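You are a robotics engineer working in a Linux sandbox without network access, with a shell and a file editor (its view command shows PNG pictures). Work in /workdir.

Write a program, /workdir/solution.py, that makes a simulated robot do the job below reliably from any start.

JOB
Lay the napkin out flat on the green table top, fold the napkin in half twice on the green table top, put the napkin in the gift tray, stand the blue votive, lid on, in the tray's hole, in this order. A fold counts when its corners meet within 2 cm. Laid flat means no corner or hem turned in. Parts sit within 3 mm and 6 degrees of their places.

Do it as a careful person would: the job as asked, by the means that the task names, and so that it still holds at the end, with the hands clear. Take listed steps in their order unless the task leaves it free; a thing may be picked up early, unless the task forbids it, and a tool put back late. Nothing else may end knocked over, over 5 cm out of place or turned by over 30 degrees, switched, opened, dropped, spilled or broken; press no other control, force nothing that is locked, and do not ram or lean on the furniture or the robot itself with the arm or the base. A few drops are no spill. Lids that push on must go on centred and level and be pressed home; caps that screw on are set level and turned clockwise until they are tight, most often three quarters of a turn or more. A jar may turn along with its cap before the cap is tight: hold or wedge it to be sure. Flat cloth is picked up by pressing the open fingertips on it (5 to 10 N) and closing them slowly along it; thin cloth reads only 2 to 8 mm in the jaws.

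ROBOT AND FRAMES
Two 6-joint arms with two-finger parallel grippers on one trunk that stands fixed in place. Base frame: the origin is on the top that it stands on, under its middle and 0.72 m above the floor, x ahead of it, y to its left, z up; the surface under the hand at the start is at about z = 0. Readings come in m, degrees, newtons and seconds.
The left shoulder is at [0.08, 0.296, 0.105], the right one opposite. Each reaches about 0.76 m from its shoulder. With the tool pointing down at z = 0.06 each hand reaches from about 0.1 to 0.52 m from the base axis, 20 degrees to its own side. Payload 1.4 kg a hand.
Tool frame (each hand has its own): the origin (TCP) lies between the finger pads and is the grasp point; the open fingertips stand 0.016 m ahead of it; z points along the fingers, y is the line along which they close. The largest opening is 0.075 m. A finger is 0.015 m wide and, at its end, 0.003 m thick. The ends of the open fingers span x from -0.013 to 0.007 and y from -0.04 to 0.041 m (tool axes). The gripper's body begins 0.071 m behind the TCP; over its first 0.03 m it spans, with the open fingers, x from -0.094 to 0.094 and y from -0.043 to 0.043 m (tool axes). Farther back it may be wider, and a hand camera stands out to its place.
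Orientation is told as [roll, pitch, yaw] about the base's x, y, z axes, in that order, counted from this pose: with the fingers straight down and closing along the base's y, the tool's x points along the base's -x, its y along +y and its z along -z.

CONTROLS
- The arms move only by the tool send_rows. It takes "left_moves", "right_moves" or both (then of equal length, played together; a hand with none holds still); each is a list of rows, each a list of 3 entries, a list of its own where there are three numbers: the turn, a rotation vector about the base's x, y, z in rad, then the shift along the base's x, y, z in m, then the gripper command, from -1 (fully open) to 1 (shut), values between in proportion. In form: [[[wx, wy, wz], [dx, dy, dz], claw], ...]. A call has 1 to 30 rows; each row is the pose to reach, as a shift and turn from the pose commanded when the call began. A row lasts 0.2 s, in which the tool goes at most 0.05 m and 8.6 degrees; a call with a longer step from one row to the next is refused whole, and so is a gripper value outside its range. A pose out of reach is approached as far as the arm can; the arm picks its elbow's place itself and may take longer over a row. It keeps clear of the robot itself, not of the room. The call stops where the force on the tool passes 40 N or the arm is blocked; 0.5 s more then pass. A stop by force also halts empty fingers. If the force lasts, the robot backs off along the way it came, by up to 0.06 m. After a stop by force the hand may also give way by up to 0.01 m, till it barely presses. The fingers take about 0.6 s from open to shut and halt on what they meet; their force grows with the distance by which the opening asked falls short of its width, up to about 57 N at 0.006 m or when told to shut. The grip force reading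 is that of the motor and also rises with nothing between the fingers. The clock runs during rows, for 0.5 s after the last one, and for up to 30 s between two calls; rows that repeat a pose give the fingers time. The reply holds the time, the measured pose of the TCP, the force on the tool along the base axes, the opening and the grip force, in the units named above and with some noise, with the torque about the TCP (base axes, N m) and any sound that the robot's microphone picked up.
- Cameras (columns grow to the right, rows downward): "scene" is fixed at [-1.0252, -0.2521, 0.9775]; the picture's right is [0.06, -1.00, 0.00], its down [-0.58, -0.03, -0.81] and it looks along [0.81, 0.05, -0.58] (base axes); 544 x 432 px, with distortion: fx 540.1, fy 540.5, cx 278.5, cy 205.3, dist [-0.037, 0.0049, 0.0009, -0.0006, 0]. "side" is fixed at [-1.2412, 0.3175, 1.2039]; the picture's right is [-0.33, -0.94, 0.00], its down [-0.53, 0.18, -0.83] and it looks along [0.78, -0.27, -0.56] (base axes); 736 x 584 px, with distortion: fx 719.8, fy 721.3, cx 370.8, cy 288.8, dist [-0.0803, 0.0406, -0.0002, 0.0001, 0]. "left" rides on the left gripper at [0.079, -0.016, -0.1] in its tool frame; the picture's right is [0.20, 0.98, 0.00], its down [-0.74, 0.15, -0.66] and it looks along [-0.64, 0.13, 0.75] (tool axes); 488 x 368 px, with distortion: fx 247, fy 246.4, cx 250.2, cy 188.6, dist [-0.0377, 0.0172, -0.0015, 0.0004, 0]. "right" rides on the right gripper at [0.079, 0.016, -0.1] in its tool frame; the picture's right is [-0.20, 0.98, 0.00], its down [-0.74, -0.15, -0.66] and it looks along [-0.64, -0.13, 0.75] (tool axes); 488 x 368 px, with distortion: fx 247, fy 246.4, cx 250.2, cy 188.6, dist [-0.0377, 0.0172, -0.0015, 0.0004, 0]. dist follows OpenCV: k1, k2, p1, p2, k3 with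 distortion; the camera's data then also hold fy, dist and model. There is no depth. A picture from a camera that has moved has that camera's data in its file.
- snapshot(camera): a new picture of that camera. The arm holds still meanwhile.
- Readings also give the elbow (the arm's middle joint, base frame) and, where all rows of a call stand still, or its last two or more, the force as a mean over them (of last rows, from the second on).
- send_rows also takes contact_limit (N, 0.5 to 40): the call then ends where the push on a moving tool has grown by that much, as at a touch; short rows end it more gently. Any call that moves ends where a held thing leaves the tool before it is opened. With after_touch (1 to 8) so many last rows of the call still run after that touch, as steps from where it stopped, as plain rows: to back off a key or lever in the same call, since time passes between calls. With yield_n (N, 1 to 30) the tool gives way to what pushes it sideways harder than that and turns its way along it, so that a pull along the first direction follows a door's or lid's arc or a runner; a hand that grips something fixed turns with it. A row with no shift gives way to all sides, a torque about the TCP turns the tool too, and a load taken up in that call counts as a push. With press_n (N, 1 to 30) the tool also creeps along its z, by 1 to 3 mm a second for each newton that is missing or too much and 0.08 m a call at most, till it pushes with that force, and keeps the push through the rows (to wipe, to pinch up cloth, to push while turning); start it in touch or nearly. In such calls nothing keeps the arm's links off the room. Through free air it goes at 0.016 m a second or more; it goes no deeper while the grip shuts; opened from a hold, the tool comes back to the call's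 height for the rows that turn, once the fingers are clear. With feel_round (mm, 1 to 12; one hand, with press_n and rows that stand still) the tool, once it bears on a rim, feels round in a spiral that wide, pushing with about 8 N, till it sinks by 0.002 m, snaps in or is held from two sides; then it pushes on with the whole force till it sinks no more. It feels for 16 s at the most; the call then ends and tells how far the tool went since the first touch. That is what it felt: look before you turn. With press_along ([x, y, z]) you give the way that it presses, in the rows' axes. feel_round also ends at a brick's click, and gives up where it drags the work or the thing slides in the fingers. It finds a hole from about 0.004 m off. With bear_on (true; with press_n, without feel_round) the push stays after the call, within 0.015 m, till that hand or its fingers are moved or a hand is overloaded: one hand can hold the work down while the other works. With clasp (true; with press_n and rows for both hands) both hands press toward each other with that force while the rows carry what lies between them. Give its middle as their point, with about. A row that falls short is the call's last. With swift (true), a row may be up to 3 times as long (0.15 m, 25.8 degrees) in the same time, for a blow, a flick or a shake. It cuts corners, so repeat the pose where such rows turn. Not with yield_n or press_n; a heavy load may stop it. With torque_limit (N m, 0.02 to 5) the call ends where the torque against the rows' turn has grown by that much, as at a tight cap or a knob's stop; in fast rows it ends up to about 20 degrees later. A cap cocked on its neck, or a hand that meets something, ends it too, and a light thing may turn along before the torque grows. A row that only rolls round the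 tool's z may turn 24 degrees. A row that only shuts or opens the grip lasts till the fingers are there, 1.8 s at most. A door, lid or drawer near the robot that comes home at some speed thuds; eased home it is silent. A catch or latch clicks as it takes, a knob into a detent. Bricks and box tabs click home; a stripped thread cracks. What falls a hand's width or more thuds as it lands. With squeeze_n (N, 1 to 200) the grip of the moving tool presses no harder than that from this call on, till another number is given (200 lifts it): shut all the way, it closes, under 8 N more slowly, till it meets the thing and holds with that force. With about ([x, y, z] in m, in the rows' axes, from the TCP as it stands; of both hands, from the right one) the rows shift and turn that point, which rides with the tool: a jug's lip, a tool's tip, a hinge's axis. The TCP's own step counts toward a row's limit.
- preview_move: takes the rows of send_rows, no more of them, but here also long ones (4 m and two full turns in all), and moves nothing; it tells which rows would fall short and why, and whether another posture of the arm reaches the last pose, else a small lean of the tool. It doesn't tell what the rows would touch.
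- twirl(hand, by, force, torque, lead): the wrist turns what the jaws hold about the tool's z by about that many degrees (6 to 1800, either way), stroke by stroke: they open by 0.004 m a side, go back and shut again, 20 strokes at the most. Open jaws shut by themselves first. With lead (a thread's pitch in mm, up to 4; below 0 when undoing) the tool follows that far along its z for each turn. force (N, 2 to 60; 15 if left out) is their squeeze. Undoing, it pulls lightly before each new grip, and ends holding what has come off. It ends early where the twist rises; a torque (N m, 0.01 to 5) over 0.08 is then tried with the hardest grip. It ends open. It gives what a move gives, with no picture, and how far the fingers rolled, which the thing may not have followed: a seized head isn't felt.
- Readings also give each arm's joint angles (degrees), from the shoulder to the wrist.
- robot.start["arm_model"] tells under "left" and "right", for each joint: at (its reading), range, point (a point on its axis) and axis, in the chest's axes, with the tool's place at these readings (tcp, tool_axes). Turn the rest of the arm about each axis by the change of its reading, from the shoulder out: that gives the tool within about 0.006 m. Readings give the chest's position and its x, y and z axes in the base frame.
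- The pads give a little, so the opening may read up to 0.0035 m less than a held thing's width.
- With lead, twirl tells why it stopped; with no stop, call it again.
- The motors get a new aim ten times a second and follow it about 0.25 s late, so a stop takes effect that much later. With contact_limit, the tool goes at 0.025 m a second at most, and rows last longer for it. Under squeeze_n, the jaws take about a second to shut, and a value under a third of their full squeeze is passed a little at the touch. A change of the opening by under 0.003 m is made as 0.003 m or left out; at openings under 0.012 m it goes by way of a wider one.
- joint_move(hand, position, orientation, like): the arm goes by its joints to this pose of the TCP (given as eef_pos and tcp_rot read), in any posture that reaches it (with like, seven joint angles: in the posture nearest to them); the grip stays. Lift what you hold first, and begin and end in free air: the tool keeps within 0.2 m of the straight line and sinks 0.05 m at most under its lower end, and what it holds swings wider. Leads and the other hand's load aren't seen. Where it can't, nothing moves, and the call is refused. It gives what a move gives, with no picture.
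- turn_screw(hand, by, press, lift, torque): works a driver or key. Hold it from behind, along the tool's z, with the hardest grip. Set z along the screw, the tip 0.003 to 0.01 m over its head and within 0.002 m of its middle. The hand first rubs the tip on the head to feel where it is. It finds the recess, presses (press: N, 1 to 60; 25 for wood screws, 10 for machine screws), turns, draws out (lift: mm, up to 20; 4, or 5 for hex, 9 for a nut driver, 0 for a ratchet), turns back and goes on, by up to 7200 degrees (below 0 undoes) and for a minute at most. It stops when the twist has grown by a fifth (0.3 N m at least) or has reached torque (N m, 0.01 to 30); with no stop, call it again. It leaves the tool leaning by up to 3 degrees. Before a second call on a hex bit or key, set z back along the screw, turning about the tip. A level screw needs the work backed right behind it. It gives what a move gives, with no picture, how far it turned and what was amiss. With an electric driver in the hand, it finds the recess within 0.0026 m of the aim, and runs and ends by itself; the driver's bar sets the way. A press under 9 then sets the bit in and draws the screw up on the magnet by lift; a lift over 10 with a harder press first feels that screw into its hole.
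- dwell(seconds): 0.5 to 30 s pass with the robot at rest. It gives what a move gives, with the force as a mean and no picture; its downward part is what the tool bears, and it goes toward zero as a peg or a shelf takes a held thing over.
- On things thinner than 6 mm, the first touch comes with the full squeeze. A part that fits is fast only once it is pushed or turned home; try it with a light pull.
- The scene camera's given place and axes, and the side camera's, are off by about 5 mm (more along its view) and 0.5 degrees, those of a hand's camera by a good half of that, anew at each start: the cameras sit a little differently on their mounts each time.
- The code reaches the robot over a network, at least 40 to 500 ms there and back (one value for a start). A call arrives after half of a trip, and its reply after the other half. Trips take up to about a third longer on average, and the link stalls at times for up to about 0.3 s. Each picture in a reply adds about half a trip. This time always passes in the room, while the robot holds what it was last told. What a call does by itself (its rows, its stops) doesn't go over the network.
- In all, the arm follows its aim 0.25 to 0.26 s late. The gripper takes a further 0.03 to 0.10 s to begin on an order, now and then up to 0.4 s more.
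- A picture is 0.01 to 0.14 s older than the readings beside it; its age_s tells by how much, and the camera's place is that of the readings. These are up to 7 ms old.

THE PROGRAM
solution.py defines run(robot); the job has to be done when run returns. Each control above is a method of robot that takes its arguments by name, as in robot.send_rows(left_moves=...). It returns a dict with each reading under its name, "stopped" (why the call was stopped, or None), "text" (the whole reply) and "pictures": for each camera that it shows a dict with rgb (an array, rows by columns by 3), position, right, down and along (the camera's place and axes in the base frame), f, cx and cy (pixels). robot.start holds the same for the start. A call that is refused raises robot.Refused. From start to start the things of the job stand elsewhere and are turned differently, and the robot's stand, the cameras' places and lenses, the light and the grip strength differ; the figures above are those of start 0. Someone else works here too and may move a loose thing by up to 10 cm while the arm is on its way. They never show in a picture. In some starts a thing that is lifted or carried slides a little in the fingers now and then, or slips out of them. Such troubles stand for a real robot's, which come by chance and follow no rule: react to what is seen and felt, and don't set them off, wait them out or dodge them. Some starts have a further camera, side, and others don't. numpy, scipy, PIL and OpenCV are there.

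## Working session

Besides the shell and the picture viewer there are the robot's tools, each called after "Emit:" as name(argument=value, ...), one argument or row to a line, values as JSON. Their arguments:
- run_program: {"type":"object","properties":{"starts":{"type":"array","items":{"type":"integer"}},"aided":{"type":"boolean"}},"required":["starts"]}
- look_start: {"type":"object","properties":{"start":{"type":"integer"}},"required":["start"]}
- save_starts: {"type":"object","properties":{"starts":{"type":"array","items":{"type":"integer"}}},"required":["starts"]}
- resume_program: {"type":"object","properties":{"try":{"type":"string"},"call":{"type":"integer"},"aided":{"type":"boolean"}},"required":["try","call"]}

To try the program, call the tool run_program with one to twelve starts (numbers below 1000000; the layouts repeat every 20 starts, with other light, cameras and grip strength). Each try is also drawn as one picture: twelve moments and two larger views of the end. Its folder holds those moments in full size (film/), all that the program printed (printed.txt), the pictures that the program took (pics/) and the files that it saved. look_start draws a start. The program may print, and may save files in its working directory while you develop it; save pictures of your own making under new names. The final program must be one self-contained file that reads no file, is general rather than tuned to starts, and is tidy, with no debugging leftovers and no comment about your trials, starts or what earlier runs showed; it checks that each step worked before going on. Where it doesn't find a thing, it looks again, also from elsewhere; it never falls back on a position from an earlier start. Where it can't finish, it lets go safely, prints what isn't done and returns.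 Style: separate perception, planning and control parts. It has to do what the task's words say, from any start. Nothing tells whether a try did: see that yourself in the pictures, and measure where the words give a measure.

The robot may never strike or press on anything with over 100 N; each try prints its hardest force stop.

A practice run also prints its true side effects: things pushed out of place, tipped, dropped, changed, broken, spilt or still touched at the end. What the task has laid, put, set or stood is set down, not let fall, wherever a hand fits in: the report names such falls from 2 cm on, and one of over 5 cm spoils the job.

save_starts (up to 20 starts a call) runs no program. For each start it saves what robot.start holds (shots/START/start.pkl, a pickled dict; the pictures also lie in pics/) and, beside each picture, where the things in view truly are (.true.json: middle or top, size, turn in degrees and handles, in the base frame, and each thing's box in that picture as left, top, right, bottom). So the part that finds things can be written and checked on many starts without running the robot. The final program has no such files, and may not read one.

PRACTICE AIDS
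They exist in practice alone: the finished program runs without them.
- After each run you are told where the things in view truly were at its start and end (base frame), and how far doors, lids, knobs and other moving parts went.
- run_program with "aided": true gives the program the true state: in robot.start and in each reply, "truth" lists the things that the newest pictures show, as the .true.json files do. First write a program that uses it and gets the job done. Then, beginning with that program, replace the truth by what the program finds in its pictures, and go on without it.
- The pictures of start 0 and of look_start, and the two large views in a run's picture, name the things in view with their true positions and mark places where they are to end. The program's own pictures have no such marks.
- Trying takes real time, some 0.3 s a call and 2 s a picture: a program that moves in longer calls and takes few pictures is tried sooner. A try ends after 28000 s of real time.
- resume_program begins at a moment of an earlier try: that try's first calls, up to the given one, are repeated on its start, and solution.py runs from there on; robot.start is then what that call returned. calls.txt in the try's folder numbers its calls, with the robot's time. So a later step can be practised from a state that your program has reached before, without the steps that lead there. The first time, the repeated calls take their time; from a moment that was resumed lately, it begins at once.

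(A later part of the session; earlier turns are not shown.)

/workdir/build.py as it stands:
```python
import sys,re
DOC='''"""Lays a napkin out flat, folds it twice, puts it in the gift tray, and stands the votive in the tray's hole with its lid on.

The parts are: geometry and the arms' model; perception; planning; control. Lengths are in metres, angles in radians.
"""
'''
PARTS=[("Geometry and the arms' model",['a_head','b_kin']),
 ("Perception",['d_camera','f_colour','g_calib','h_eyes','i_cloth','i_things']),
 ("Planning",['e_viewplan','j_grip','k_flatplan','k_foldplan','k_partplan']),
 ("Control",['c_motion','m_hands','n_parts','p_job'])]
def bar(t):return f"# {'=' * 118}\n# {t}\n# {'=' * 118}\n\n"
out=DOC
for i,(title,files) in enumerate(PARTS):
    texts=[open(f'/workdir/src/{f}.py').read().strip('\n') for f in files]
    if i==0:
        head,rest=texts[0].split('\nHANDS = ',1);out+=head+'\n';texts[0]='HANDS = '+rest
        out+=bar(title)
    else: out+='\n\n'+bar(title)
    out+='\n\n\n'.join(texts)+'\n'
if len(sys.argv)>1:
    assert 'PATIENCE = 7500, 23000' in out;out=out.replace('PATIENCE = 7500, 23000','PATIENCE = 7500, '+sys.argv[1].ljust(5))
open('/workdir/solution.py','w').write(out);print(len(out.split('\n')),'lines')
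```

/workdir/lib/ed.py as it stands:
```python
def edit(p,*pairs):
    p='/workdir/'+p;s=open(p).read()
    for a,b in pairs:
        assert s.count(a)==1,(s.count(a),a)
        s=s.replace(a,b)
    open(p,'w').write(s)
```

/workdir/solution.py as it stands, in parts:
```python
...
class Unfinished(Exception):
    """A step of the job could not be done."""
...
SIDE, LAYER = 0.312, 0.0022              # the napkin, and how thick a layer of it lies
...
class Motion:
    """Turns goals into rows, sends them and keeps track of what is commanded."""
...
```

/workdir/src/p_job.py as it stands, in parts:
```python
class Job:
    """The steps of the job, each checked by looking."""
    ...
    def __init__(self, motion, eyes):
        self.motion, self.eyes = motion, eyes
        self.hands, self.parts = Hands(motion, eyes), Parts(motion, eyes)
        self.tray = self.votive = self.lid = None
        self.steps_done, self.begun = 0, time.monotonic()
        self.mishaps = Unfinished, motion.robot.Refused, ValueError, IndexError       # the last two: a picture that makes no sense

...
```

```bash
cd /workdir; ls runs/106_start239 runs/106_start239/film; python3 - <<'E'
from PIL import Image
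import glob
fs=sorted(glob.glob('runs/106_start239/film/*'))
ims=[Image.open(f).convert('RGB') for f in fs[2:8]]
w,h=ims[0].size
ims=[i.resize((520,int(520*h/w))) for i in ims]
ims+= [Image.open(f'runs/106_start239/pics/{n}_right.png').convert('RGB').resize(ims[0].size) for n in('003','006','008')]
W,H=ims[0].size
o=Image.new('RGB',(3*W,3*H))
for k,i in enumerate(ims):o.paste(i,(k%3*W,k//3*H))
o.save('view/a.png')
E
sed -n '/^class Room/,/^class Arm/p' src/b_kin.py; cat runs/106_start239/pics/006_right.json | tr -d ' \n' | cut -c1-400
```

```text
runs/106_start239:
calls.txt
film
film.png
pics
printed.txt
solution.py

runs/106_start239/film:
00_0s.png
01_0s.png
02_0s.png
03_0s.png
04_0s.png
05_6s.png
06_6s.png
07_13s.png
08_13s.png
09_13s.png
10_14s.png
11_14s.png
class Room:
    """What the links must keep off: the table, the wall with its sill, the mast and the arms' feet."""

    SILL_DEPTH, WALL_GAP = 0.058, 0.012
    MAST_FOOT_RADIUS = 0.05

    def __init__(self, table_back, feet):
        self.table_back = table_back
        posts = [([0.014, 0.0, 0.03], [-0.19, 0.0, 0.56], 0.03), (np.zeros(3), UP * 0.008, self.MAST_FOOT_RADIUS)]
        posts += [(at_height(f, 0.0), at_height(f, 0.1), 0.06) for f in feet]
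        self.roots, self.tops, self.radii = (np.array(column, float) for column in zip(*posts))
        self.margins = np.r_[0.003, 0.008, [0.016] * len(posts)]

    def gaps(self, centres, read_centres):
        """Room left between each centre and each obstacle, and the direction that leads away from it.
        The robot keeps off its own parts by where its motors read the centres to be."""
        span, offset = self.tops - self.roots, read_centres[..., None, :] - self.roots
        offset = offset - span * np.clip(np.sum(offset * span, -1) / np.sum(span * span, -1), 0, 1)[..., None]
        length = np.linalg.norm(offset, axis=-1)
        rise = np.clip((centres[..., 2] - 0.075) / 0.07, 0, 1)        # under the sill there is room up to the wall
        depth = self.WALL_GAP + (self.SILL_DEPTH - self.WALL_GAP) * rise * rise * (3 - 2 * rise)
        slope = (self.SILL_DEPTH - self.WALL_GAP) * 6 * rise * (1 - rise) / 0.07
        planes = np.stack([centres[..., 2], self.table_back - depth - centres[..., 0]], -1)
        normals = np.stack([np.broadcast_to(UP, centres.shape), [-1.0, 0.0, 0.0] - slope[..., None] * UP], -2)
        return (np.concatenate([planes, length - self.radii], -1) - self.margins,
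                np.concatenate([normals, offset / length[..., None]], -2))


class Arm:
{"position":[0.0738,-0.0791,0.3879],"right":[0.8663,0.3128,0.3895],"down":[0.2354,-0.9433,0.2339],"along":[0.4406,-0.1109,-0.8909],"f":247.0,"cx":250.2,"cy":188.6,"fy":246.4,"dist":[-0.0377,0.0172,-0.0015,0.0004,0],"model":"radial","age_s":0.032}
```

View /workdir/view/a.png

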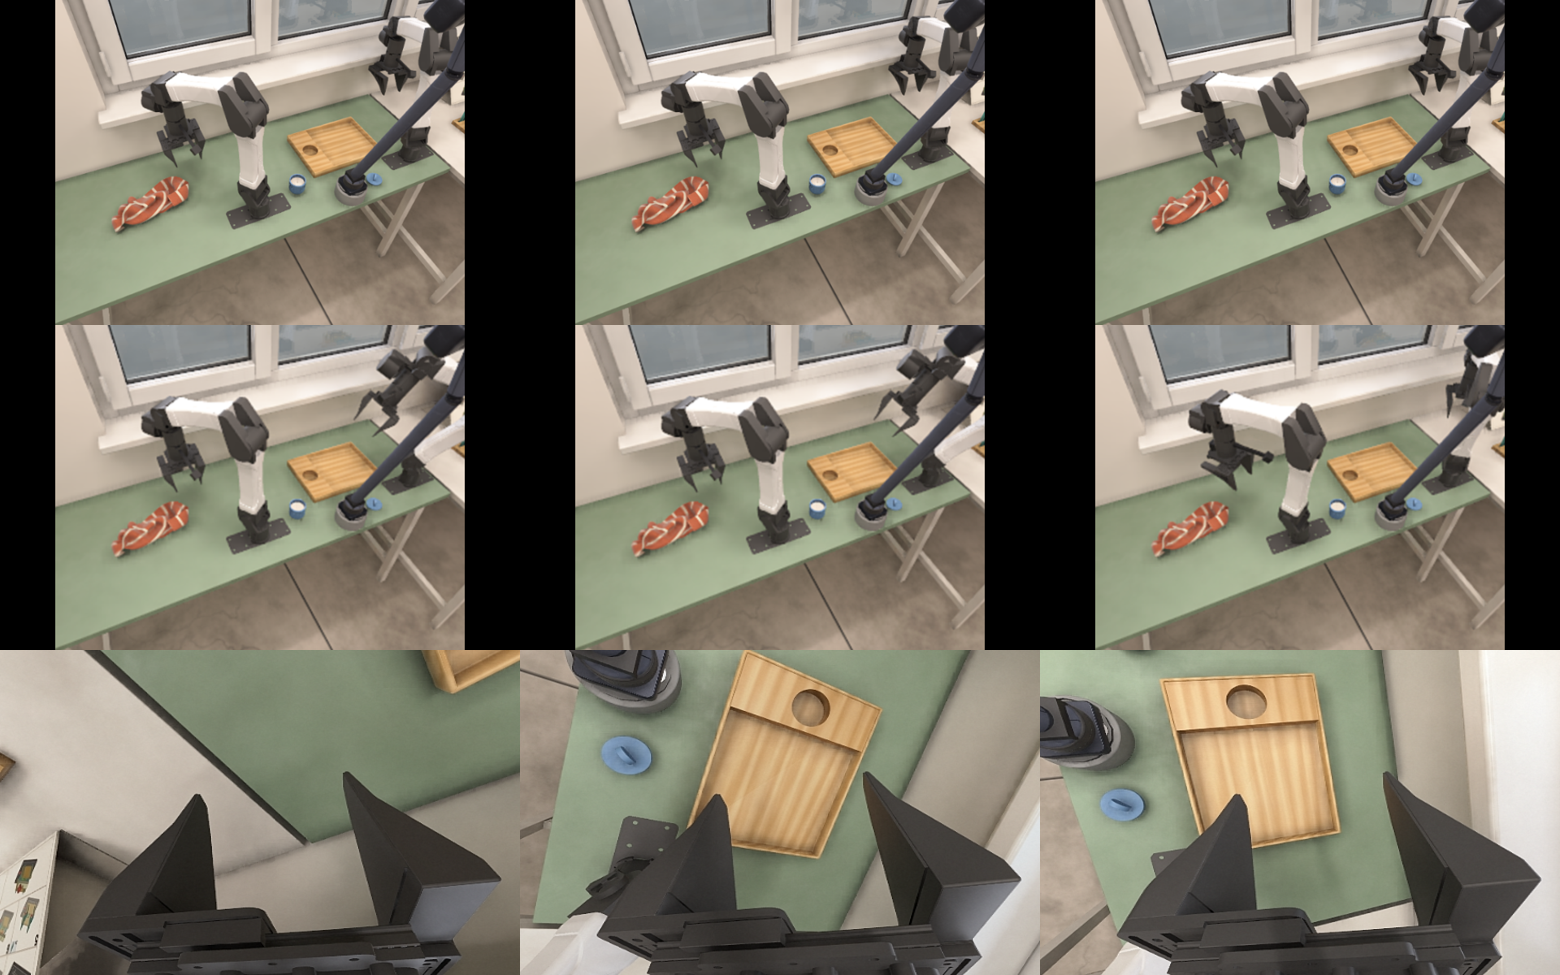

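```bash
cd /workdir; python3 - <<'E'
import sys;sys.path.insert(0,'lib')
from ed import edit
edit('src/p_job.py',("ValueError, IndexError       # the last two: a picture that makes no sense","ValueError, IndexError, cv2.error    # the last three: a senseless picture"))
E
python3 build.py; cp solution.py /tmp/w/final_0835.py
cat > /tmp/w/hook.py <<'E'


Job.PATIENCE = 1300, 4150
_T0 = time.time()


def _hook(cls, name, note):
    inner = getattr(cls, name)

    def outer(self, *a, **k):
        r = inner(self, *a, **k)
        try:
            text = note(self, r, *a, **k)
            if text:
                print(f"[{_M[0].reply['clock']:.0f}/{time.time() - _T0:.0f}] {name}: {text}", flush=True)
        except Exception as e:
            print("log", name, repr(e))
        return r
    setattr(cls, name, outer)


_M = []
_play = Motion.play


def _cut(self, *a, **k):
    _M[:] = [self]
    if not hasattr(self, "cut") and (time.time() - _T0 > 5200 or self.reply["clock"] > 1800):
        self.cut = True
        raise Unfinished("test time is up")
    return _play(self, *a, **k)


Motion.play = _cut
_hook(Motion, "play", lambda s, r, *a, **k: r and "contact_limit" not in k and r[:90])
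_hook(Job, "survey", lambda s, r, *a, **k: f"{r.area / SIDE ** 2:.3f}")
_hook(Job, "corners_meet", lambda s, r, n, folds, *a: f"{folds} {r}")
_hook(Job, "put_in_tray", lambda s, r, *a: f"{r}")
_hook(Job, "move_part", lambda s, r, *a: f"{r}")
_hook(ClothMap, "open_corner", lambda s, r, i, st, view=None: view and f"{i} {r.spread * 1000:.1f}")
for _n in ("spread", "streak", "fold", "deliver"):
    _hook(Hands, _n, lambda s, r, *a: f"{r}")
E
cat /tmp/w/hook.py >> solution.py; python3 -c "import solution; print(solution.Job.PATIENCE)"; grep -n "def open_corner" solution.py; grep -n "^class Cloth" solution.py
```

```text
2853 lines
(1300, 4150)
1120:    def open_corner(self, index, stripe_way, view=None):
812:class ClothView(TopView):
952:class ClothMap:
```

```bash
cd /workdir; sed -i 's/Job.PATIENCE = 1300, 4150/Job.PATIENCE = 1400, 4300/; s/_T0 > 5200/_T0 > 5350/' solution.py /tmp/w/hook.py; cat src/i_cloth.py
```

```text
SIDE, LAYER = 0.312, 0.0022              # the napkin, and how thick a layer of it lies
STRIPE_PERIOD, STRIPE_WIDTH = 0.039, 0.0097


@functools.lru_cache(maxsize=2)
def level_grid(x, y, reach_x, reach_y, z, cell):
    steps = [np.arange(middle - reach, middle + reach - cell / 2, cell) for middle, reach in ((x, reach_x), (y, reach_y))]
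    return np.dstack(np.meshgrid(*steps, [z])).astype(np.float32)


class TopView:
    """A picture laid onto a level plane, one cell a millimetre; x runs along the columns."""

    CELL = 0.001

    def __init__(self, view, centre, reach, z=0.001):
        self.view, self.z = view, z
        self.origin = np.asarray(centre[:2], float) - reach
        self.points = level_grid(*centre[:2], *np.broadcast_to(reach, 2), z, self.CELL)
        bands = np.array_split(self.points, 8)        # to spare memory
        self.pixels = np.concatenate([view.project(band).astype(np.float32) for band in bands])
        self.seen = view.shows(self.pixels)
        self.red = self.layer(view.colours.red)

    def layer(self, image):
        return cv2.remap(image, self.pixels, None, cv2.INTER_LINEAR)

    def at(self, layer, xy):
        return sample_at(layer.astype(np.float32, copy=False), (np.asarray(xy) - self.origin) / self.CELL)

    def outline(self, mask):
        """The mask's outer contours, anticlockwise, with points a millimetre apart."""
        loops = []
        for contour in cv2.findContours(mask.astype(np.uint8), cv2.RETR_EXTERNAL, cv2.CHAIN_APPROX_NONE)[0]:
            if len(contour) > 40:
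                points = ndimage.gaussian_filter1d(contour[::-1, 0] * self.CELL + self.origin, 1.2, axis=0, mode="wrap")
                arc = np.r_[0, np.cumsum(np.linalg.norm(np.diff(points, axis=0), axis=1))]
                even = np.arange(0, arc[-1], self.CELL)
                loops.append(np.c_[np.interp(even, arc, points[:, 0]), np.interp(even, arc, points[:, 1])])
        return loops


class Corner:
    """A pointed place of the cloth's outline. `sides` are the directions of its two edges, the
    cloth lying to the left of the first; `score` tells how much it looks like a corner of the napkin."""

    def __init__(self, point, sides, score, hem=None, hemmed_side=None, eye=None):
        self.point, self.sides, self.score = point, sides, score
        self.hem, self.hemmed_side = hem, hemmed_side     # white hem or not; the side that the stripes run along
        self.eye = eye

    @property
    def inward(self):
        return unit(self.sides.sum(0))


class Flaw:
    """A corner that should reach to `vertex`, while the cloth begins only `depth` from there."""

    def __init__(self, vertex, inward, depth):
        self.vertex, self.inward, self.depth = vertex, inward, depth


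class ClothView(TopView):
    """The napkin in one picture."""

    def __init__(self, view, centre, reach, open_table, z=0.001):
        super().__init__(view, centre, reach, z)
        self.seen &= open_table(self.points, view.place)
        self._mend_clipping()
        orange = (self.layer(view.colours.orange.astype(np.float32)) > 0.5) & self.seen
        orange = cv2.morphologyEx(orange.astype(np.uint8), cv2.MORPH_OPEN, np.ones((3, 3), np.uint8))
        near = cv2.distanceTransform(1 - orange, cv2.DIST_L2, 3) < 0.016 / self.CELL
        self.cloth = ndimage.binary_opening((self.red > 0.135) & near & self.seen, iterations=2)
        self.table = self.seen & (self.red < 0.135)
        self.area = self.cloth.sum() * self.CELL ** 2

    def _mend_clipping(self):
        """Where the picture clips, white stripes lose their hue, and glare on the table looks like them."""
        level = self.layer(self.view.colours.brightest)
        disc = cv2.getStructuringElement(cv2.MORPH_ELLIPSE, (17, 17))
        glare = cv2.morphologyEx(((level > 226) & (self.red < 0.3)).astype(np.uint8), cv2.MORPH_OPEN, disc)
        glare = ndimage.binary_dilation(glare, iterations=6) & (self.red < 0.3)
        self.red = np.where(glare, 0.0, np.maximum(self.red, 0.25 * np.clip((level - 226) / 20, 0, 1))).astype(np.float32)

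    def grain(self, times):
        """The direction across the stripes, as complex numbers with so many times its angle; with four, along and across are alike."""
        slope = sum(ndimage.gaussian_filter(self.red, 1.5, order) * part for order, part in (((0, 1), 1), ((1, 0), 1j)))
        return np.abs(slope) ** 2 * np.exp(1j * times * np.angle(slope)) * ndimage.binary_erosion(self.cloth, iterations=6)

    def stripe_start(self, point, way):
        """Where a white stripe begins, going that way, if one does so close to the point; else the point."""
        steps = np.arange(-0.02, 0.03, 0.0005)
        band = point + steps[:, None, None] * way + np.linspace(-0.008, 0.008, 5)[:, None] * left_of(way)
        shown = self.at(self.cloth, band) + 1e-6
        red = np.average(self.at(self.red, band), axis=1, weights=shown)
        stripe, offsets = np.convolve(red, np.full(20, 0.05), "valid"), steps[:-19]
        start = int(np.argmin(np.where(np.abs(offsets) < 0.012, stripe, np.inf)))
        plain = shown.max(1)[start - 6:start + 26].min() > 0.5 and stripe[start] < min(stripe[start - 1], stripe[start + 1], np.median(red) - 0.2)
        return point + offsets[start] * way if plain else point

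    def edge_line(self, points):
        """A point and the direction of the line through a piece of outline, and how far the piece strays from it."""
        along = unit(points[-1] - points[0])
        outward, steps = np.array([along[1], -along[0]]), np.arange(-0.005, 0.0041, 0.0005)
        points = points + half_way(self.at(self.red, points[:, None] + steps[:, None] * outward), steps)[:, None] * outward
        middle = points.mean(0)
        direction = np.linalg.svd(points - middle, full_matrices=False)[2][0]
        direction *= np.sign(direction @ along)
        return middle, direction, float(np.std((points - middle) @ left_of(direction)))

    def tips(self, reach, widest):
        """The pointed places of the outline, judged over `reach` points each way: for each, the 61 points around it."""
        for loop in self.outline(self.cloth):
            ahead, behind = np.roll(loop, -reach, 0) - loop, np.roll(loop, reach, 0) - loop
            angle = (np.arctan2(behind[:, 1], behind[:, 0]) - np.arctan2(ahead[:, 1], ahead[:, 0])) % (2 * np.pi)
            for i in np.nonzero((angle == ndimage.minimum_filter1d(angle, 2 * reach - 1, mode="wrap")) & (angle < widest))[0]:
                outside = loop[i] + 0.006 * np.array([heading(a) for a in np.linspace(0, 6.28, 12)])
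                if len(loop) >= 61 and self.at(self.seen, outside).min() > 0.5:
                    yield np.roll(loop, 30 - i, 0)[:61]

    def corners(self):
        return sorted(map(self._judge, self.tips(11, np.radians(135))), key=lambda c: -c.score)

    def _judge(self, around):
        """The corner at the middle of 61 points of outline."""
        (a, first, stray_a), (b, second, stray_b) = self.edge_line(around[35:50]), self.edge_line(around[11:26])
        sides, apex = np.array([first, -second]), around[30]
        angle = (bearing(sides[1]) - bearing(sides[0])) % (2 * np.pi)
        point = apex
        if np.radians(50) < angle < np.radians(140):
            point = crossing(a, first, b, second)
        blunt = max((apex - point) @ unit(sides.sum(0)) - 0.003, 0.0)
        if blunt > 0.003:
            point = apex
        steps = np.arange(0.003, 0.046, 0.0015)
        u, v = np.meshgrid(steps, steps, indexing="ij")
        patch = point + u[..., None] * sides[0] + v[..., None] * sides[1]
        red = self.at(self.red, patch)
        whiteness = np.clip((np.percentile(red, 75) * 0.93 - red) / 0.36, 0, 1)
        weight = np.exp(-(u * u + v * v) / (2 * 0.02 ** 2)) * self.at(self.seen, patch)
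        missing = np.average(red < 0.135, weights=weight + 1e-9)
        fits = []
        for hemmed_side, depth in enumerate((v, u)):
            for hem in (True, False):
                phase = wrap((depth if hem else -depth) - STRIPE_WIDTH / 2, STRIPE_PERIOD)
                phase = np.where(hem | (depth > STRIPE_WIDTH), phase, 1.0)
                white = np.clip((STRIPE_WIDTH / 2 - np.abs(phase)) / 0.004 + 0.5, 0, 1)
                fits.append((np.average(np.abs(white - whiteness), weights=weight + 1e-9), hem, hemmed_side))
        misfit, hem, hemmed_side = min(fits)
        faults = np.array([(angle - np.pi / 2) / np.radians(14), blunt / 0.002, max(stray_a, stray_b) / 0.0009,
                           misfit / 0.2, missing / 0.2])
        return Corner(point, sides, float(1 / (1 + 0.25 * faults @ faults) ** 2), hem, hemmed_side, self.view.place)


class OpenCorner:
    """A corner of the folded napkin in which hems meet, as one picture shows it. `sides` lead from there along its edges.
    `top` is the corner of the top layer, told by its stripes; `tips` are that and the corners that show in the outline."""

    STEPS = np.arange(-0.015, 0.095, 0.001)

    def __init__(self, seen, vertex, sides, stripe_way):
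        order = slice(None, None, 1 if abs(sides[0] @ stripe_way) < 0.5 else -1)
        along, across = sides[order]
        red = seen.at(seen.red, vertex + self.STEPS[:, None, None] * along + self.STEPS[:, None] * across)
        cloth = red > 0.135
        white = np.clip((0.85 * np.percentile(red[cloth], 70) - red) / 0.36, 0, 1) * cloth
        rim = np.array([self._rim(mask) for mask in (cloth, cloth.T)])
        top = self._top(white, rim, white_hem=across @ stripe_way > 0)
        self.top = vertex + (self.STEPS[0] + 0.001 * top) @ sides[order]
        tips = [around[30] for around in seen.tips(5, np.radians(142))]
        self.tips, self.sides = np.array([self.top] + [tip for tip in tips if np.linalg.norm(tip - vertex) < 0.05]), sides

    @property
    def spread(self):
        """How far apart the corners lie."""
        return cdist(self.tips, self.tips).max()

    @staticmethod
    def _rim(cloth):
        """The row in which the cloth begins, close to the corner."""
        side = np.median(np.argmax(cloth[30:45], axis=1)).astype(int)
        return np.percentile(np.argmax(cloth[:, side + 3:side + 22], axis=0), 25)

    @staticmethod
    def _top(white, rim, white_hem):
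        """Row and column of the top layer's corner. Its first stripes are found, and then followed to their ends."""
        rows, band = np.arange(len(white)), np.arange(-9, 10)
        shape = np.where(np.abs(band) < 5, 1 / 9, -1 / 10)
        middles = np.array([5, 44]) if white_hem else np.array([34])

        def contrast(column, slope):
            columns = column + slope * (rows[:, None, None] - rim[0]) + middles[:, None] + band
            values = ndimage.map_coordinates(white, np.broadcast_arrays(rows[:, None, None], columns), order=1, mode="nearest")
            return (values @ shape).mean(1)

        inner = (rows > rim[0] + 14) & (rows < rim[0] + 48)
        column, slope = max(itertools.product(rim[1] + np.arange(-4, 27), np.linspace(-0.12, 0.12, 9)), key=lambda line: contrast(*line)[inner].mean())
        run = contrast(column, slope)
        gain = np.cumsum((run - 0.55 * np.median(run[inner]))[:int(rim[0]) + 35][::-1])[::-1]
        return np.array([np.argmax(gain), column])


class ClothMap:
    """The napkin as several pictures show it together."""

    def __init__(self, centre, reach, open_table):
        self.centre, self.reach, self.open_table = centre, reach, open_table
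        self.views = []

    def add(self, view):
        latest = ClothView(view, self.centre, self.reach, self.open_table)
        self.views.append(latest)
        self.table = np.any([v.table for v in self.views], axis=0)
        self.cloth = np.any([v.cloth for v in self.views], axis=0) & ~self.table
        if self.cloth.any():
            self.cloth &= largest_part(ndimage.binary_dilation(self.cloth, iterations=25))
        self.points = latest.points[self.cloth].astype(float)
        self.area = self.cloth.sum() * latest.CELL ** 2

    def near_end(self):
        """The map of only that part of the cloth which is nearest to the robot."""
        part = ClothMap([self.points[:, 0].min() + 0.03, self.centre[1]], (0.06, 0.3), self.open_table)
        for seen in self.views:
            part.add(seen.view)
        return part

    def region(self):
        """Points all over the cloth and a little beyond."""
        box = self.rectangle()[0]
        box = box + 0.02 * np.array([unit(point - box.mean(0)) for point in box])
        return np.array([at_height(a + (b - a) * share, 0.0) for a, b in zip(box, np.roll(box, -1, 0)) for share in np.arange(0, 1, 0.25)]
                        + [at_height(box.mean(0), 0.0)])

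    def unseen_rim(self):
        """Points next to the cloth that no picture has shown yet."""
        grid = self.views[0]
        rim = ndimage.binary_dilation(self.cloth, iterations=10) & ~np.any([v.seen for v in self.views], axis=0)
        points = grid.points[rim]
        return points[self.open_table(points, np.array([0.2, 0.0, 1.0]))]

    def corners(self):
        """All pictures' corners, best first, each only once."""
        kept = []
        for corner in sorted((c for v in self.views for c in v.corners()), key=lambda c: -c.score):
            if all(np.linalg.norm(corner.point - k.point) > 0.014 for k in kept):
                kept.append(corner)
        return kept

    @property
    def squarish(self):
        return self.area > 0.68 * SIDE ** 2 and self.rectangle()[1] > 0.78

    @property
    def nearly_flat(self):
        return self.area > 0.91 * SIDE ** 2 and self.squarish

    def square_corners(self):
        """The four corners of a napkin that lies nearly open, judged also by how well they fill out its quadrangle."""
        box, points, seen, found = self.quadrangle(), self.points[:, :2], self.corners(), []
        for i, vertex in enumerate(box):
            sides = np.array([unit(box[(i + 1) % 4] - vertex), unit(box[i - 1] - vertex)])
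            depth = (points - vertex) @ unit(sides.sum(0))
            tip = points[depth < depth.min() + 0.002].mean(0)
            fill = 1 / (1 + (max(depth.min(), 0.0) / 0.012) ** 2)
            near = [c for c in seen if np.linalg.norm(c.point - tip) < 0.014 or c.score > 0.5 and np.linalg.norm(c.point - vertex) < 0.07]
            if near and near[0].score > 0.5:
                found.append(near[0])
            else:
                found.append(Corner(tip, sides, fill * (0.3 + 0.6 * (near[0].score if near else 0.0))))
        return found

    def edge_likeness(self, start, end):
        """From 0 to 1: whether the cloth lies to the left of that line, with its stripes along or across it."""
        along = unit(end - start)
        share, depth = ((self.views[0].points[..., :2] - start) @ direction for direction in (along, left_of(along)))
        band = self.cloth & (depth > 0.0) & (depth < 0.05) & (share > 0.0) & (share < np.linalg.norm(end - start))
        grain = np.concatenate([view.grain(4)[band] for view in self.views])
        square = np.real(grain.sum() * np.exp(-4j * bearing(along))) / (np.abs(grain).sum() + 1e-9)
        return np.interp(square, [-0.5, 0.3], [0.4, 1.0]) * np.mean(depth[self.cloth] > -0.02) ** 1.5

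    def edge_from(self, corner, side):
        """The outline from a corner on, along one of its sides, for as long as it leads away from it."""
        loops = self.views[0].outline(self.cloth)
        if not loops:
            return np.zeros((0, 2))
        loop = min(loops, key=lambda points: np.linalg.norm(points - corner.point, axis=1).min())[::1 - 2 * side]
        points = np.roll(loop, -np.argmin(np.linalg.norm(loop - corner.point, axis=1)), 0)[:340]
        distance = np.linalg.norm(points - corner.point, axis=1)
        astray = np.nonzero((np.maximum.accumulate(distance) > distance + 0.006)
                            | (distance < 0.8 * np.arange(len(points)) * TopView.CELL - 0.012))[0]
        return points[:astray[0]] if len(astray) else points

    def has_moved(self, view):
        """Whether a new picture shows bare table well inside the cloth's outline, which is vague for a heap."""
        tolerance = 0.008 if self.rectangle()[1] > 0.88 else 0.024
        inside = cv2.distanceTransform(self.cloth.astype(np.uint8), cv2.DIST_L2, 3) > tolerance / TopView.CELL
        seen = ClothView(view, self.centre, self.reach, self.open_table)
        steep = np.linalg.norm(seen.points - view.place, axis=-1) < 1.7 * view.place[2]
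        bare = ndimage.binary_opening(seen.table, iterations=6)        # a white stripe in green light is narrower
        return np.sum(inside & steep & bare) > 300

    def rectangle(self):
        """The smallest rectangle round the cloth: its corners, anticlockwise, and the share that the cloth fills."""
        box = cv2.boxPoints(cv2.minAreaRect(self.points[:, :2].astype(np.float32) * 1000)).astype(float) / 1000
        box = box[np.argsort([bearing(p - box.mean(0)) for p in box])]
        return box, self.area / np.prod(np.linalg.norm(box[1:3] - box[:2], axis=1) + TopView.CELL)

    def side_points(self, start, end):
        """Points of the outline near that side of the rectangle as the pictures show them, and how much each is to be trusted."""
        outward, depths = -left_of(unit(end - start)), np.arange(-0.004, 0.04, 0.001)
        thickness, steps = LAYER * min(SIDE ** 2 / self.area, 4), np.arange(-0.005, 0.0041, 0.0005)
        points, weights = [], []
        for station, view in itertools.product(np.linspace(start, end, 36)[3:-3], self.views):
            inside = view.at(self.cloth, station - depths[:, None] * outward) > 0.5
            line = station + (np.arange(0.012, -0.008, -0.001) - depths[np.argmax(inside)])[:, None] * outward
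            cloth = view.at(view.cloth, line) > 0.5
            if inside.any() and cloth.any() and not cloth[0] and view.at(view.seen, line[3:]).min() > 0.5:
                edge = line[np.argmax(cloth)]
                slant = (edge - view.view.place[:2]) @ outward / view.view.place[2]
                shift = half_way(view.at(view.red, edge + steps[:, None] * outward)[None], steps)[0]
                points.append(edge + (shift - thickness * max(slant, 0.0)) * outward)
                weights.append(1 / (1 + (slant / 0.25) ** 2) ** 2)
        return np.array(points), np.array(weights)

    def side_line(self, start, end):
        """A point and the direction of the line along the outline near that side of the rectangle."""
        along, (points, weights) = unit(end - start), self.side_points(start, end)
        if len(points) < 8:
            return start, along
        run, depth, misses = (points - start) @ along, (points - start) @ left_of(along), 0.0
        for _ in range(6):
            slope, offset = np.polyfit(run, depth, 1, w=np.sqrt(weights / np.hypot(misses, 0.001)))
            misses = depth - slope * run - offset
        return start + offset * left_of(along), unit(along + slope * left_of(along))

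    def quadrangle(self):
        """Where the lines along the cloth's four sides meet: near right, far right, far left, near left."""
        box = self.rectangle()[0]
        lines = [self.side_line(start, end) for start, end in zip(box, np.roll(box, -1, 0))]
        return np.array([crossing(*lines[i - 1], *lines[i]) for i in range(4)])

    def flaws(self):
        """For a napkin that lies nearly open: the corners that are not out and flat, the worst first."""
        box, corners, found = self.quadrangle(), self.corners(), []
        for i, vertex in enumerate(box):
            inward = unit(unit(box[(i + 1) % 4] - vertex) + unit(box[i - 1] - vertex))
            depths = np.arange(-0.02, 0.08, 0.001)
            lines = vertex + depths[:, None, None] * inward + np.linspace(-0.004, 0.004, 3)[:, None] * left_of(inward)
            depth = depths[np.argmax(self.views[0].at(self.cloth, lines).max(1) > 0.5)]
            score = max((c.score for c in corners if np.linalg.norm(c.point - vertex) < 0.02), default=0.0)
            if score < (0.25 if depth < 0.009 else 0.7):
                found.append(Flaw(vertex, inward, depth))
        return sorted(found, key=lambda flaw: -flaw.depth)

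    def strip_tips(self):
        """For a napkin that is folded once: the two corners on its open side, whose top layers tend to stand up."""
        box = self.quadrangle()
        return [Flaw(box[i], unit(unit(box[i + 1] - box[i]) + unit(box[i - 1] - box[i])), 0.016) for i in (2, 1)]

    def stripe_way(self):
        """The direction from the white hem into the cloth. Going that way, a white stripe starts at the napkin's middle."""
        box, hems = self.quadrangle(), []
        across = heading(np.angle(sum(view.grain(2).sum() for view in self.views)) / 2)
        for start, end in zip(box, np.roll(box, -1, 0)):
            inward = left_of(unit(end - start))
            band = np.linspace(start, end, 60)[6:-6, None] + np.arange(0.002, 0.009, 0.001)[:, None] * inward
            reds = np.concatenate([view.at(view.red, band)[view.at(view.cloth, band) > 0.5] for view in self.views])
            hems.append((reds.mean() if len(reds) and abs(inward @ across) > 0.5 else np.inf, inward))
        return min(hems, key=lambda hem: hem[0])[1]

    def open_corner(self, index, stripe_way, view=None):
        """That corner of the folded napkin's quadrangle, in the given picture or the one that shows it most nearly from above."""
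        box = self.quadrangle()
        vertex, sides = box[index], np.array([unit(box[(index + step) % 4] - box[index]) for step in (1, -1)])
        patch = vertex + np.array(list(itertools.product((-0.01, 0.045), repeat=2))) @ sides
        view = view or min(self.views, key=lambda v: np.linalg.norm(v.view.place[:2] - vertex) / v.view.place[2]
                           - 4 * v.at(v.seen, patch).mean()).view
        height = LAYER * min(SIDE ** 2 / self.area, 4)
        return OpenCorner(ClothView(view, vertex + 0.04 * sides.sum(0), 0.09, self.open_table, height), vertex, sides, stripe_way)

    def lies_neat(self, folds):
        """Whether the outline is that of the napkin lying flat with all its corners out, or with so many true folds."""
        size = SIDE * np.array([(1, 1), (0.5, 1), (0.5, 0.5)][folds])
        if not 0.953 < self.area / size.prod() < 1.25:
            return False
        box = self.quadrangle()
        sides = np.linalg.norm(box - np.roll(box, -1, 0), axis=1).reshape(2, 2)
        if np.abs(sides - size).max() > (0.021, 0.022, 0.02)[folds]:
            return False
        return folds > 0 or not self.flaws()
```

```bash
cd /workdir; cat src/k_foldplan.py; cat src/j_grip.py
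```

```text
class Abreast:
    """Both hands on a line through `centre`, the left one ahead in the direction `line`, each closing across it.
    They lean `apart` (left, right), and `tilt` (left, right) makes the fingers point to the right of the line.
    With their cameras turned `inward`, hands that differ in tilt can be close together without leaning apart."""

    def __init__(self, centre, line, z, apart=0.0, tilt=0.0, inward=False):
        self.centre, self.line, self.z, self.inward = np.array(centre), line, z, inward
        self.apart, self.tilt = (dict(zip(HANDS, np.radians(np.broadcast_to(x, 2)))) for x in (apart, tilt))

    def axes(self, hand):
        along = at_height(heading(self.line), 0.0)
        yaw = self.line - np.pi * ((hand == "left") != self.inward)
        return turn(-self.tilt[hand] * along) @ turn(SIGN[hand] * self.apart[hand] * np.cross(UP, along)) @ tool_axes(yaw)

    def move(self, hand, gap):
        return Move(at_height(self.centre + SIGN[hand] * gap / 2 * heading(self.line), self.z), self.axes(hand))


class Fold:
    """A fold made from the middle: both hands pinch the cloth on the line of the fold and lift it till its two halves
    hang side by side (`lift`), then draw it down onto the table (`lay`). The half on the trailing side ends on top."""

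    FLICK = (0.02, 0.172), (0.144, 0.168), (0.214, 0.168), (0.123, 0.082), (0.06, 0.035), (0.022, 0.026), (0.0, 0.013)
    FLICK_SPEEDS = [0.69] * 4 + [0.15] * 2

    def __init__(self, places, openings, stripes, apart, stretch, inward=False):
        self.centre, self.line = (places["left"] + places["right"]) / 2, bearing(places["left"] - places["right"])
        self.gap, self.inward = np.linalg.norm(places["left"] - places["right"]) + stretch + 0.001, inward
        stand = Abreast(self.centre, self.line, 0.0, apart, 0.0, inward)
        stripes = stripes if abs(stripes @ heading(self.line)) < 0.5 else None
        self.pinches = {h: Pinch(places[h], stand.axes(h), opening, SIGN[h] * stretch * heading(self.line), None, stripes)
                        for h, opening in zip(HANDS, openings)}
        self.lift, self.lay, self.trail = [], [], 0.0

    def landing(self, end, trail, apart, tilts):
        """The stages from where the cloth hangs free to where the fold lies at `end`. The halves' ends curl outward when
        they leave the table and would land turned under, so a flick swings them out along `trail` as they come down."""
        self.trail = trail
        return [Abreast(end + run * heading(trail), trail + np.pi / 2, z, lean, tilt, self.inward)
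                for (run, z), lean, tilt in zip(self.FLICK, apart, tilts)]

    def region(self):
        """Points all over where the folded napkin will lie."""
        end, half = self.lay[-1], (self.gap / 2 + 0.03) * heading(self.lay[-1].line)
        return np.array([at_height(end.centre + share * half + run * heading(self.trail), 0.0)
                         for share in np.linspace(-1, 1, 5) for run in (-0.02, 0.07, 0.16)])


def first_fold(napkin, wider):
    """For the flat napkin, with pinches that much wider than the least. The strip is laid with its open side away from the robot."""
    corners, places = napkin.quadrangle(), {}
    for hand, near, far in (("right", *corners[:2]), ("left", *corners[:1:-1])):
        hidden = SIDE - np.linalg.norm(near - far)       # in ripples; the larger ones lie in the near half
        places[hand] = far + unit(near - far) * (SIDE / 2 - 0.1 * hidden - 0.4 * min(hidden, 0.007))
    across = unit(places["left"] - places["right"])
    fold = Fold({h: places[h] - SIGN[h] * 0.018 * across for h in HANDS}, [0.032 + wider] * 2, napkin.stripe_way(), 7, 0.007)
    top, *fold.lay = fold.landing(np.array([0.138, 0.0]), 0.0, (14, 14, 14, 12, 9, 7, 4), (10, 25, 38, 18, 5, 3, -2))
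    fold.lift = [Abreast(fold.centre, fold.line, z, apart, tilt) for z, apart, tilt in ((0.1, 10, 0), (0.172, 14, 12))] + [top]
    return fold


def second_fold(napkin, wider):
    """For the strip. The left hand takes its open side, and the fold is laid toward the left, its open corner toward the tray."""
    corners = napkin.quadrangle()
    along = unit(corners[3] - corners[0])       # the first fold's own line, which is to come to lie on itself
    middle, across = corners.mean(0), left_of(along)
    near, far = (crossing(middle, across, a, b - a) for a, b in (corners[::3], corners[1:3]))
    fold = Fold({"left": far + 0.025 * across, "right": near - 0.016 * across}, (0.052 + wider, 0.032 + wider),
                napkin.stripe_way(), (-4, 0), 0.0, inward=True)
    top, *fold.lay = fold.landing(np.array([0.19, 0.1]), np.radians(-87), [0] * 7,
                                  [(34, -5)] * 3 + [(37, -3)] * 2 + [(40, 0), (42, 0)])
    fold.lift = [Abreast(fold.centre, fold.line, z, (-2, 0), tilt, True) for z, tilt in ((0.09, (37, -3)), (0.17, (33, -7)))] + [top]
    return fold


class Delivery:
    """The folded napkin's way into the tray. One hand pinches all layers at the open corner, so that the corners stay together,
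    and draws it diagonal first, so low that the rest trails. The finger next to the corner stands still in pinching and letting go."""

    OPENING, INSET, PRESS = FULL_OPENING, 0.024, 16
    LOOP = 0.05                            # how much cloth such a pinch takes up
    SPEEDS = [0.12] * 5 + [0.06] * 2
    AHEAD = SIDE / 8 ** 0.5 - INSET - 0.021        # of the napkin's middle, which is drawn on while the hand goes past the end

    def __init__(self, arm, corners):
        self.arm, way = arm, unit(unit(corners[1] - corners[0]) + unit(corners[1] - corners[2]))
        gather = way * self.OPENING / 2
        self.pinch = Pinch(corners[1] - self.INSET * way - gather, tool_axes(bearing(way) + np.pi / 2), self.OPENING, gather,
                           press=self.PRESS)

    def _move(self, xy, z, way):
        outreach = np.linalg.norm(xy - self.arm.chain.foot)
        lean = heading(self.arm.facing(xy)) * 2.4 * max(outreach - 0.42, 0.0)
        return Move(at_height(xy, z), tool_axes(bearing(way) + np.pi / 2, lean))

    @staticmethod
    def _end(tray):
        """Where the pinch is to end, and the direction of the compartment's diagonal toward the robot."""
        ahead = -tray.axes[:2, 0]
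        way = unit(ahead - left_of(ahead))
        return tray.at(BED_MIDDLE)[:2] + Delivery.AHEAD * way, way

    def approach(self, tray):
        """Along the table, round the arm's foot, to just before the tray."""
        start, foot = self.pinch.place + self.pinch.gather, self.arm.chain.foot
        return [Move(at_height(start, 0.035)), self._move(start + [0.025, -0.05], 0.04, heading(np.radians(-60))),
                self._move(foot + [0.225, 0.08], 0.04, heading(np.radians(-80))), self._move(foot + [0.23, -0.1], 0.04, heading(np.radians(-85)))]

    def entry(self, tray):
        """Up over the tray's far corner and along the diagonal; down while going back, which lays the drooping tips outward."""
        end, way = self._end(tray)
        corner = end - 0.2 * way
        before = corner - 0.1 * heading(bearing(way) + np.radians(53))
        return [self._move(before, 0.065, corner - before), self._move(corner, 0.068, heading(bearing(way) + np.radians(25)))] + [
            self._move(end - run * way, z, way) for run, z in ((0.13, 0.066), (0.045, 0.053), (-0.03, 0.05), (-0.03, 0.038), (0.0, 0.014))]

    @staticmethod
    def retake(tray, points):
        """A pinch for drawing the napkin out of the tray again by its open corner; None if those points of it lie elsewhere."""
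        points = points[np.all(np.abs(((points - tray.place) @ tray.axes - BED_MIDDLE)[:, :2]) < BED_SIZE / 2 - 0.05, axis=1), :2]
        way = Delivery._end(tray)[1]
        return Pinch(points[np.argmax(points @ way)], tool_axes(bearing(way) + np.pi / 2), Hold.OPENING, -0.005 * way) if len(points) > 100 else None

    def release(self, tray):
        end, way = self._end(tray)
        return Pinch(end, None, self.LOOP, way * self.LOOP / 2)
YAWS = np.radians(np.arange(0, 360, 15))


class Pinch:
    """How a hand pinches up cloth: it comes down at `place` and shifts by `gather` while it shuts.
    It may be aimed at a `corner` of the cloth, or at the start of a white stripe, going in the direction `stripes`."""

    def __init__(self, place, axes, opening, gather=(0.0, 0.0), corner=None, stripes=None, press=7.5):
        self.place, self.axes, self.opening, self.press = np.array(place[:2]), axes, opening, press
        self.gather, self.corner, self.stripes = np.array(gather), corner, stripes

    def bolder(self):
        """The same pinch, wider and farther into the cloth."""
        return Pinch(self.place + 0.005 * unit(self.gather), self.axes, min(self.opening + 0.007, FULL_OPENING), self.gather, press=self.press)


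class Hold:
    """A place to pinch the cloth: the point where two edges meet, and the direction half way between them.
    The cloth will be pulled taut from there along `line`; `care` tells how much it matters to close along that."""

    OPENING = 0.038

    def __init__(self, point, inward, line, care=0.0, margin=0.014, corner=None, opening=OPENING):
        self.point, self.inward, self.line, self.opening = np.array(point[:2]), inward, line, opening
        self.care, self.margin, self.corner = care, margin, corner
        self.normals = np.array([heading(inward - np.pi / 4), heading(inward + np.pi / 4)])

    @classmethod
    def at_corner(cls, corner, side):
        return cls(corner.point, bearing(corner.inward), bearing(corner.sides[side]), 2.5, 0.009, corner)

    def shifted(self, by):
        return Hold(self.point + by, self.inward, self.line, self.care, self.margin, None, self.opening)

    def clear_of(self, arm):
        """This hold, or one deeper in the cloth if it is too close to the arm's foot."""
        place = at_height(self.open_place(self.line + np.pi / 2), 0.0)
        by = (arm.off_foot(place) - place)[:2]
        return self.shifted(by) if np.linalg.norm(by) > 0.002 and by @ heading(self.inward) > 0 else self

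    def moved(self, point, angle):
        return Hold(point, self.inward + angle, self.line + angle, 0.0, self.margin, None, self.opening)

    def gather(self, yaw):
        """How the hand moves while it shuts, so that neither finger pulls at the rest of the cloth."""
        closing = np.stack([-np.sin(yaw), np.cos(yaw)], -1)
        return self.opening / 2 * np.abs(closing @ self.normals.T) @ self.normals

    def open_place(self, yaw):
        return self.point + self.margin * self.normals.sum(0) + self.gather(yaw)

    def pinch(self, axes, share=0.5):
        """The hand makes only that share of the move, as more of it tilts the soft wrist."""
        yaw = yaw_of(axes)
        return Pinch(self.open_place(yaw), axes, self.opening, share * self.gather(yaw), self.corner)


class Across:
    """A place to pinch the cloth with the outer finger on `point` and the other one from there along `line`, or nearly so."""

    care = 9.0

    def __init__(self, point, line, opening):
        self.point, self.line, self.opening = point, line, opening

    def gather(self, yaw):
        closing = np.stack([-np.sin(yaw), np.cos(yaw)], -1)
        return self.opening / 2 * closing * np.sign(closing @ heading(self.line))[..., None]

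    def open_place(self, yaw):
        return self.point + self.gather(yaw)

    def pinch(self, axes, share=0.5):
        yaw = yaw_of(axes)
        return Pinch(self.open_place(yaw), axes, self.opening, share * self.gather(yaw))


class Grips:
    """The postures in which a hand has both fingertips on the table at a hold, cheapest first."""

    LEANS = np.radians([0, 8, -8, 16, -16, 24, -24, 31, -31, 38, -38, 45, -45])

    def __init__(self, arm, hold):
        self.yaws = YAWS + hold.line
        index, leans = (x.ravel() for x in np.meshgrid(np.arange(len(YAWS)), self.LEANS))
        axes = turn(self.yaws[index, None] * UP) @ TOOL_DOWN @ turn(leans[:, None] * [0.0, 1.0, 0.0])
        places = hold.open_place(self.yaws[index])
        q, reached = arm.reach(np.c_[places, np.full(len(index), 0.004)], axes)
        clearance = arm.clearance(q, None)
        costs = (leans / np.radians(28)) ** 2 + hold.care * np.cos(YAWS[index]) ** 2
        costs += 0.3 * (q[:, 5] / np.radians(100)) ** 4 + 40 * np.maximum(0.01 - clearance, 0)
        for back, least in ((0.0, arm.OFF_FOOT - 0.003), (0.06, arm.OFF_FOOT)):
            reached &= np.linalg.norm(places - back * axes[:, :2, 2] - arm.chain.foot, axis=1) > least
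        order = [i for i in np.argsort(costs) if reached[i] and clearance[i] > 0.001]
        self.q, self.axes, self.index, self.costs = q[order], axes[order], index[order], costs[order]


def easiest_pinch(arms, hold, share=0.5):
    """The hand that can best pinch at the hold, and its pinch; None if neither can do it well."""
    options = []
    for hand, arm in arms.items():
        grips = Grips(arm, hold)
        if len(grips.q):
            options.append((grips.costs[0] + 4 * np.linalg.norm(hold.point - arm.chain.foot), hand, grips.axes[0]))
    cost, hand, axes = min(options, key=lambda option: option[0], default=(np.inf, None, None))
    return (hand, hold.pinch(axes, share)) if cost < 8 else None


def paired_grips(arms, grips):
    """For each two yaws (left, right): the least cost of grips that leave room between the arms, and these grips."""
    left, right, count = grips["left"], grips["right"], len(YAWS)
    costs, choice = np.full((count, count), np.inf), np.zeros((count, count, 2), int)
    if len(left.q) and len(right.q):
        radii, a, b = arms["left"].chain.ball_radius, arms["left"].balls(left.q), arms["right"].balls(right.q)
        apart = cdist(a.reshape(-1, 3), b.reshape(-1, 3)).reshape(len(a), len(radii), len(b), len(radii))
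        room = (apart - radii[:, None, None] - radii).min((1, 3)) - Arm.NEIGHBOUR_MARGIN - 0.02
        total = np.where(room > 0, left.costs[:, None] + right.costs + 15 * np.maximum(0.02 - room, 0), np.inf)
        i, j = np.unravel_index(np.argsort(-total, axis=None), total.shape)
        costs[left.index[i], right.index[j]], choice[left.index[i], right.index[j]] = total[i, j], np.c_[i, j]
    return costs, choice


class Carry:
    """Pinches that take the cloth at `holds` and lay it down at `goals`, each hand turning with it.
    `cost` is infinite if there are none."""

    TWIST_COST = 0.4        # for a hand that turns one step more or less than the cloth

    def __init__(self, arms, holds, goals):
        self.turns = {h: goals[h].line - holds[h].line for h in HANDS}
        take, lay = ({h: Grips(arms[h], places[h]) for h in HANDS} for places in (holds, goals))
        (take_costs, take_choice), (lay_costs, lay_choice) = paired_grips(arms, take), paired_grips(arms, lay)
        for axis, hand in enumerate(HANDS):
            start, end = arms[hand].facing(holds[hand].point), arms[hand].facing(goals[hand].point)
            wound_up = np.abs(wrap(take[hand].yaws - start) + self.turns[hand] + start - end) > np.radians(170)
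            np.moveaxis(take_costs, axis, 0)[wound_up] = np.inf
        twists = list(itertools.product((0, -1, 1, -2, 2), repeat=2))
        totals = np.array([take_costs + np.roll(lay_costs, np.negative(t), (0, 1)) + self.TWIST_COST * np.dot(t, t)
                           for t in twists])
        twist, *first = np.unravel_index(np.argmin(totals), totals.shape)
        self.cost = float(totals.min())
        if np.isfinite(self.cost):
            last = (np.array(first) + twists[twist]) % len(YAWS)
            self.take = {h: holds[h].pinch(take[h].axes[i]) for h, i in zip(HANDS, take_choice[tuple(first)])}
            self.lay = {h: goals[h].pinch(lay[h].axes[i], 1.0) for h, i in zip(HANDS, lay_choice[tuple(last)])}
```

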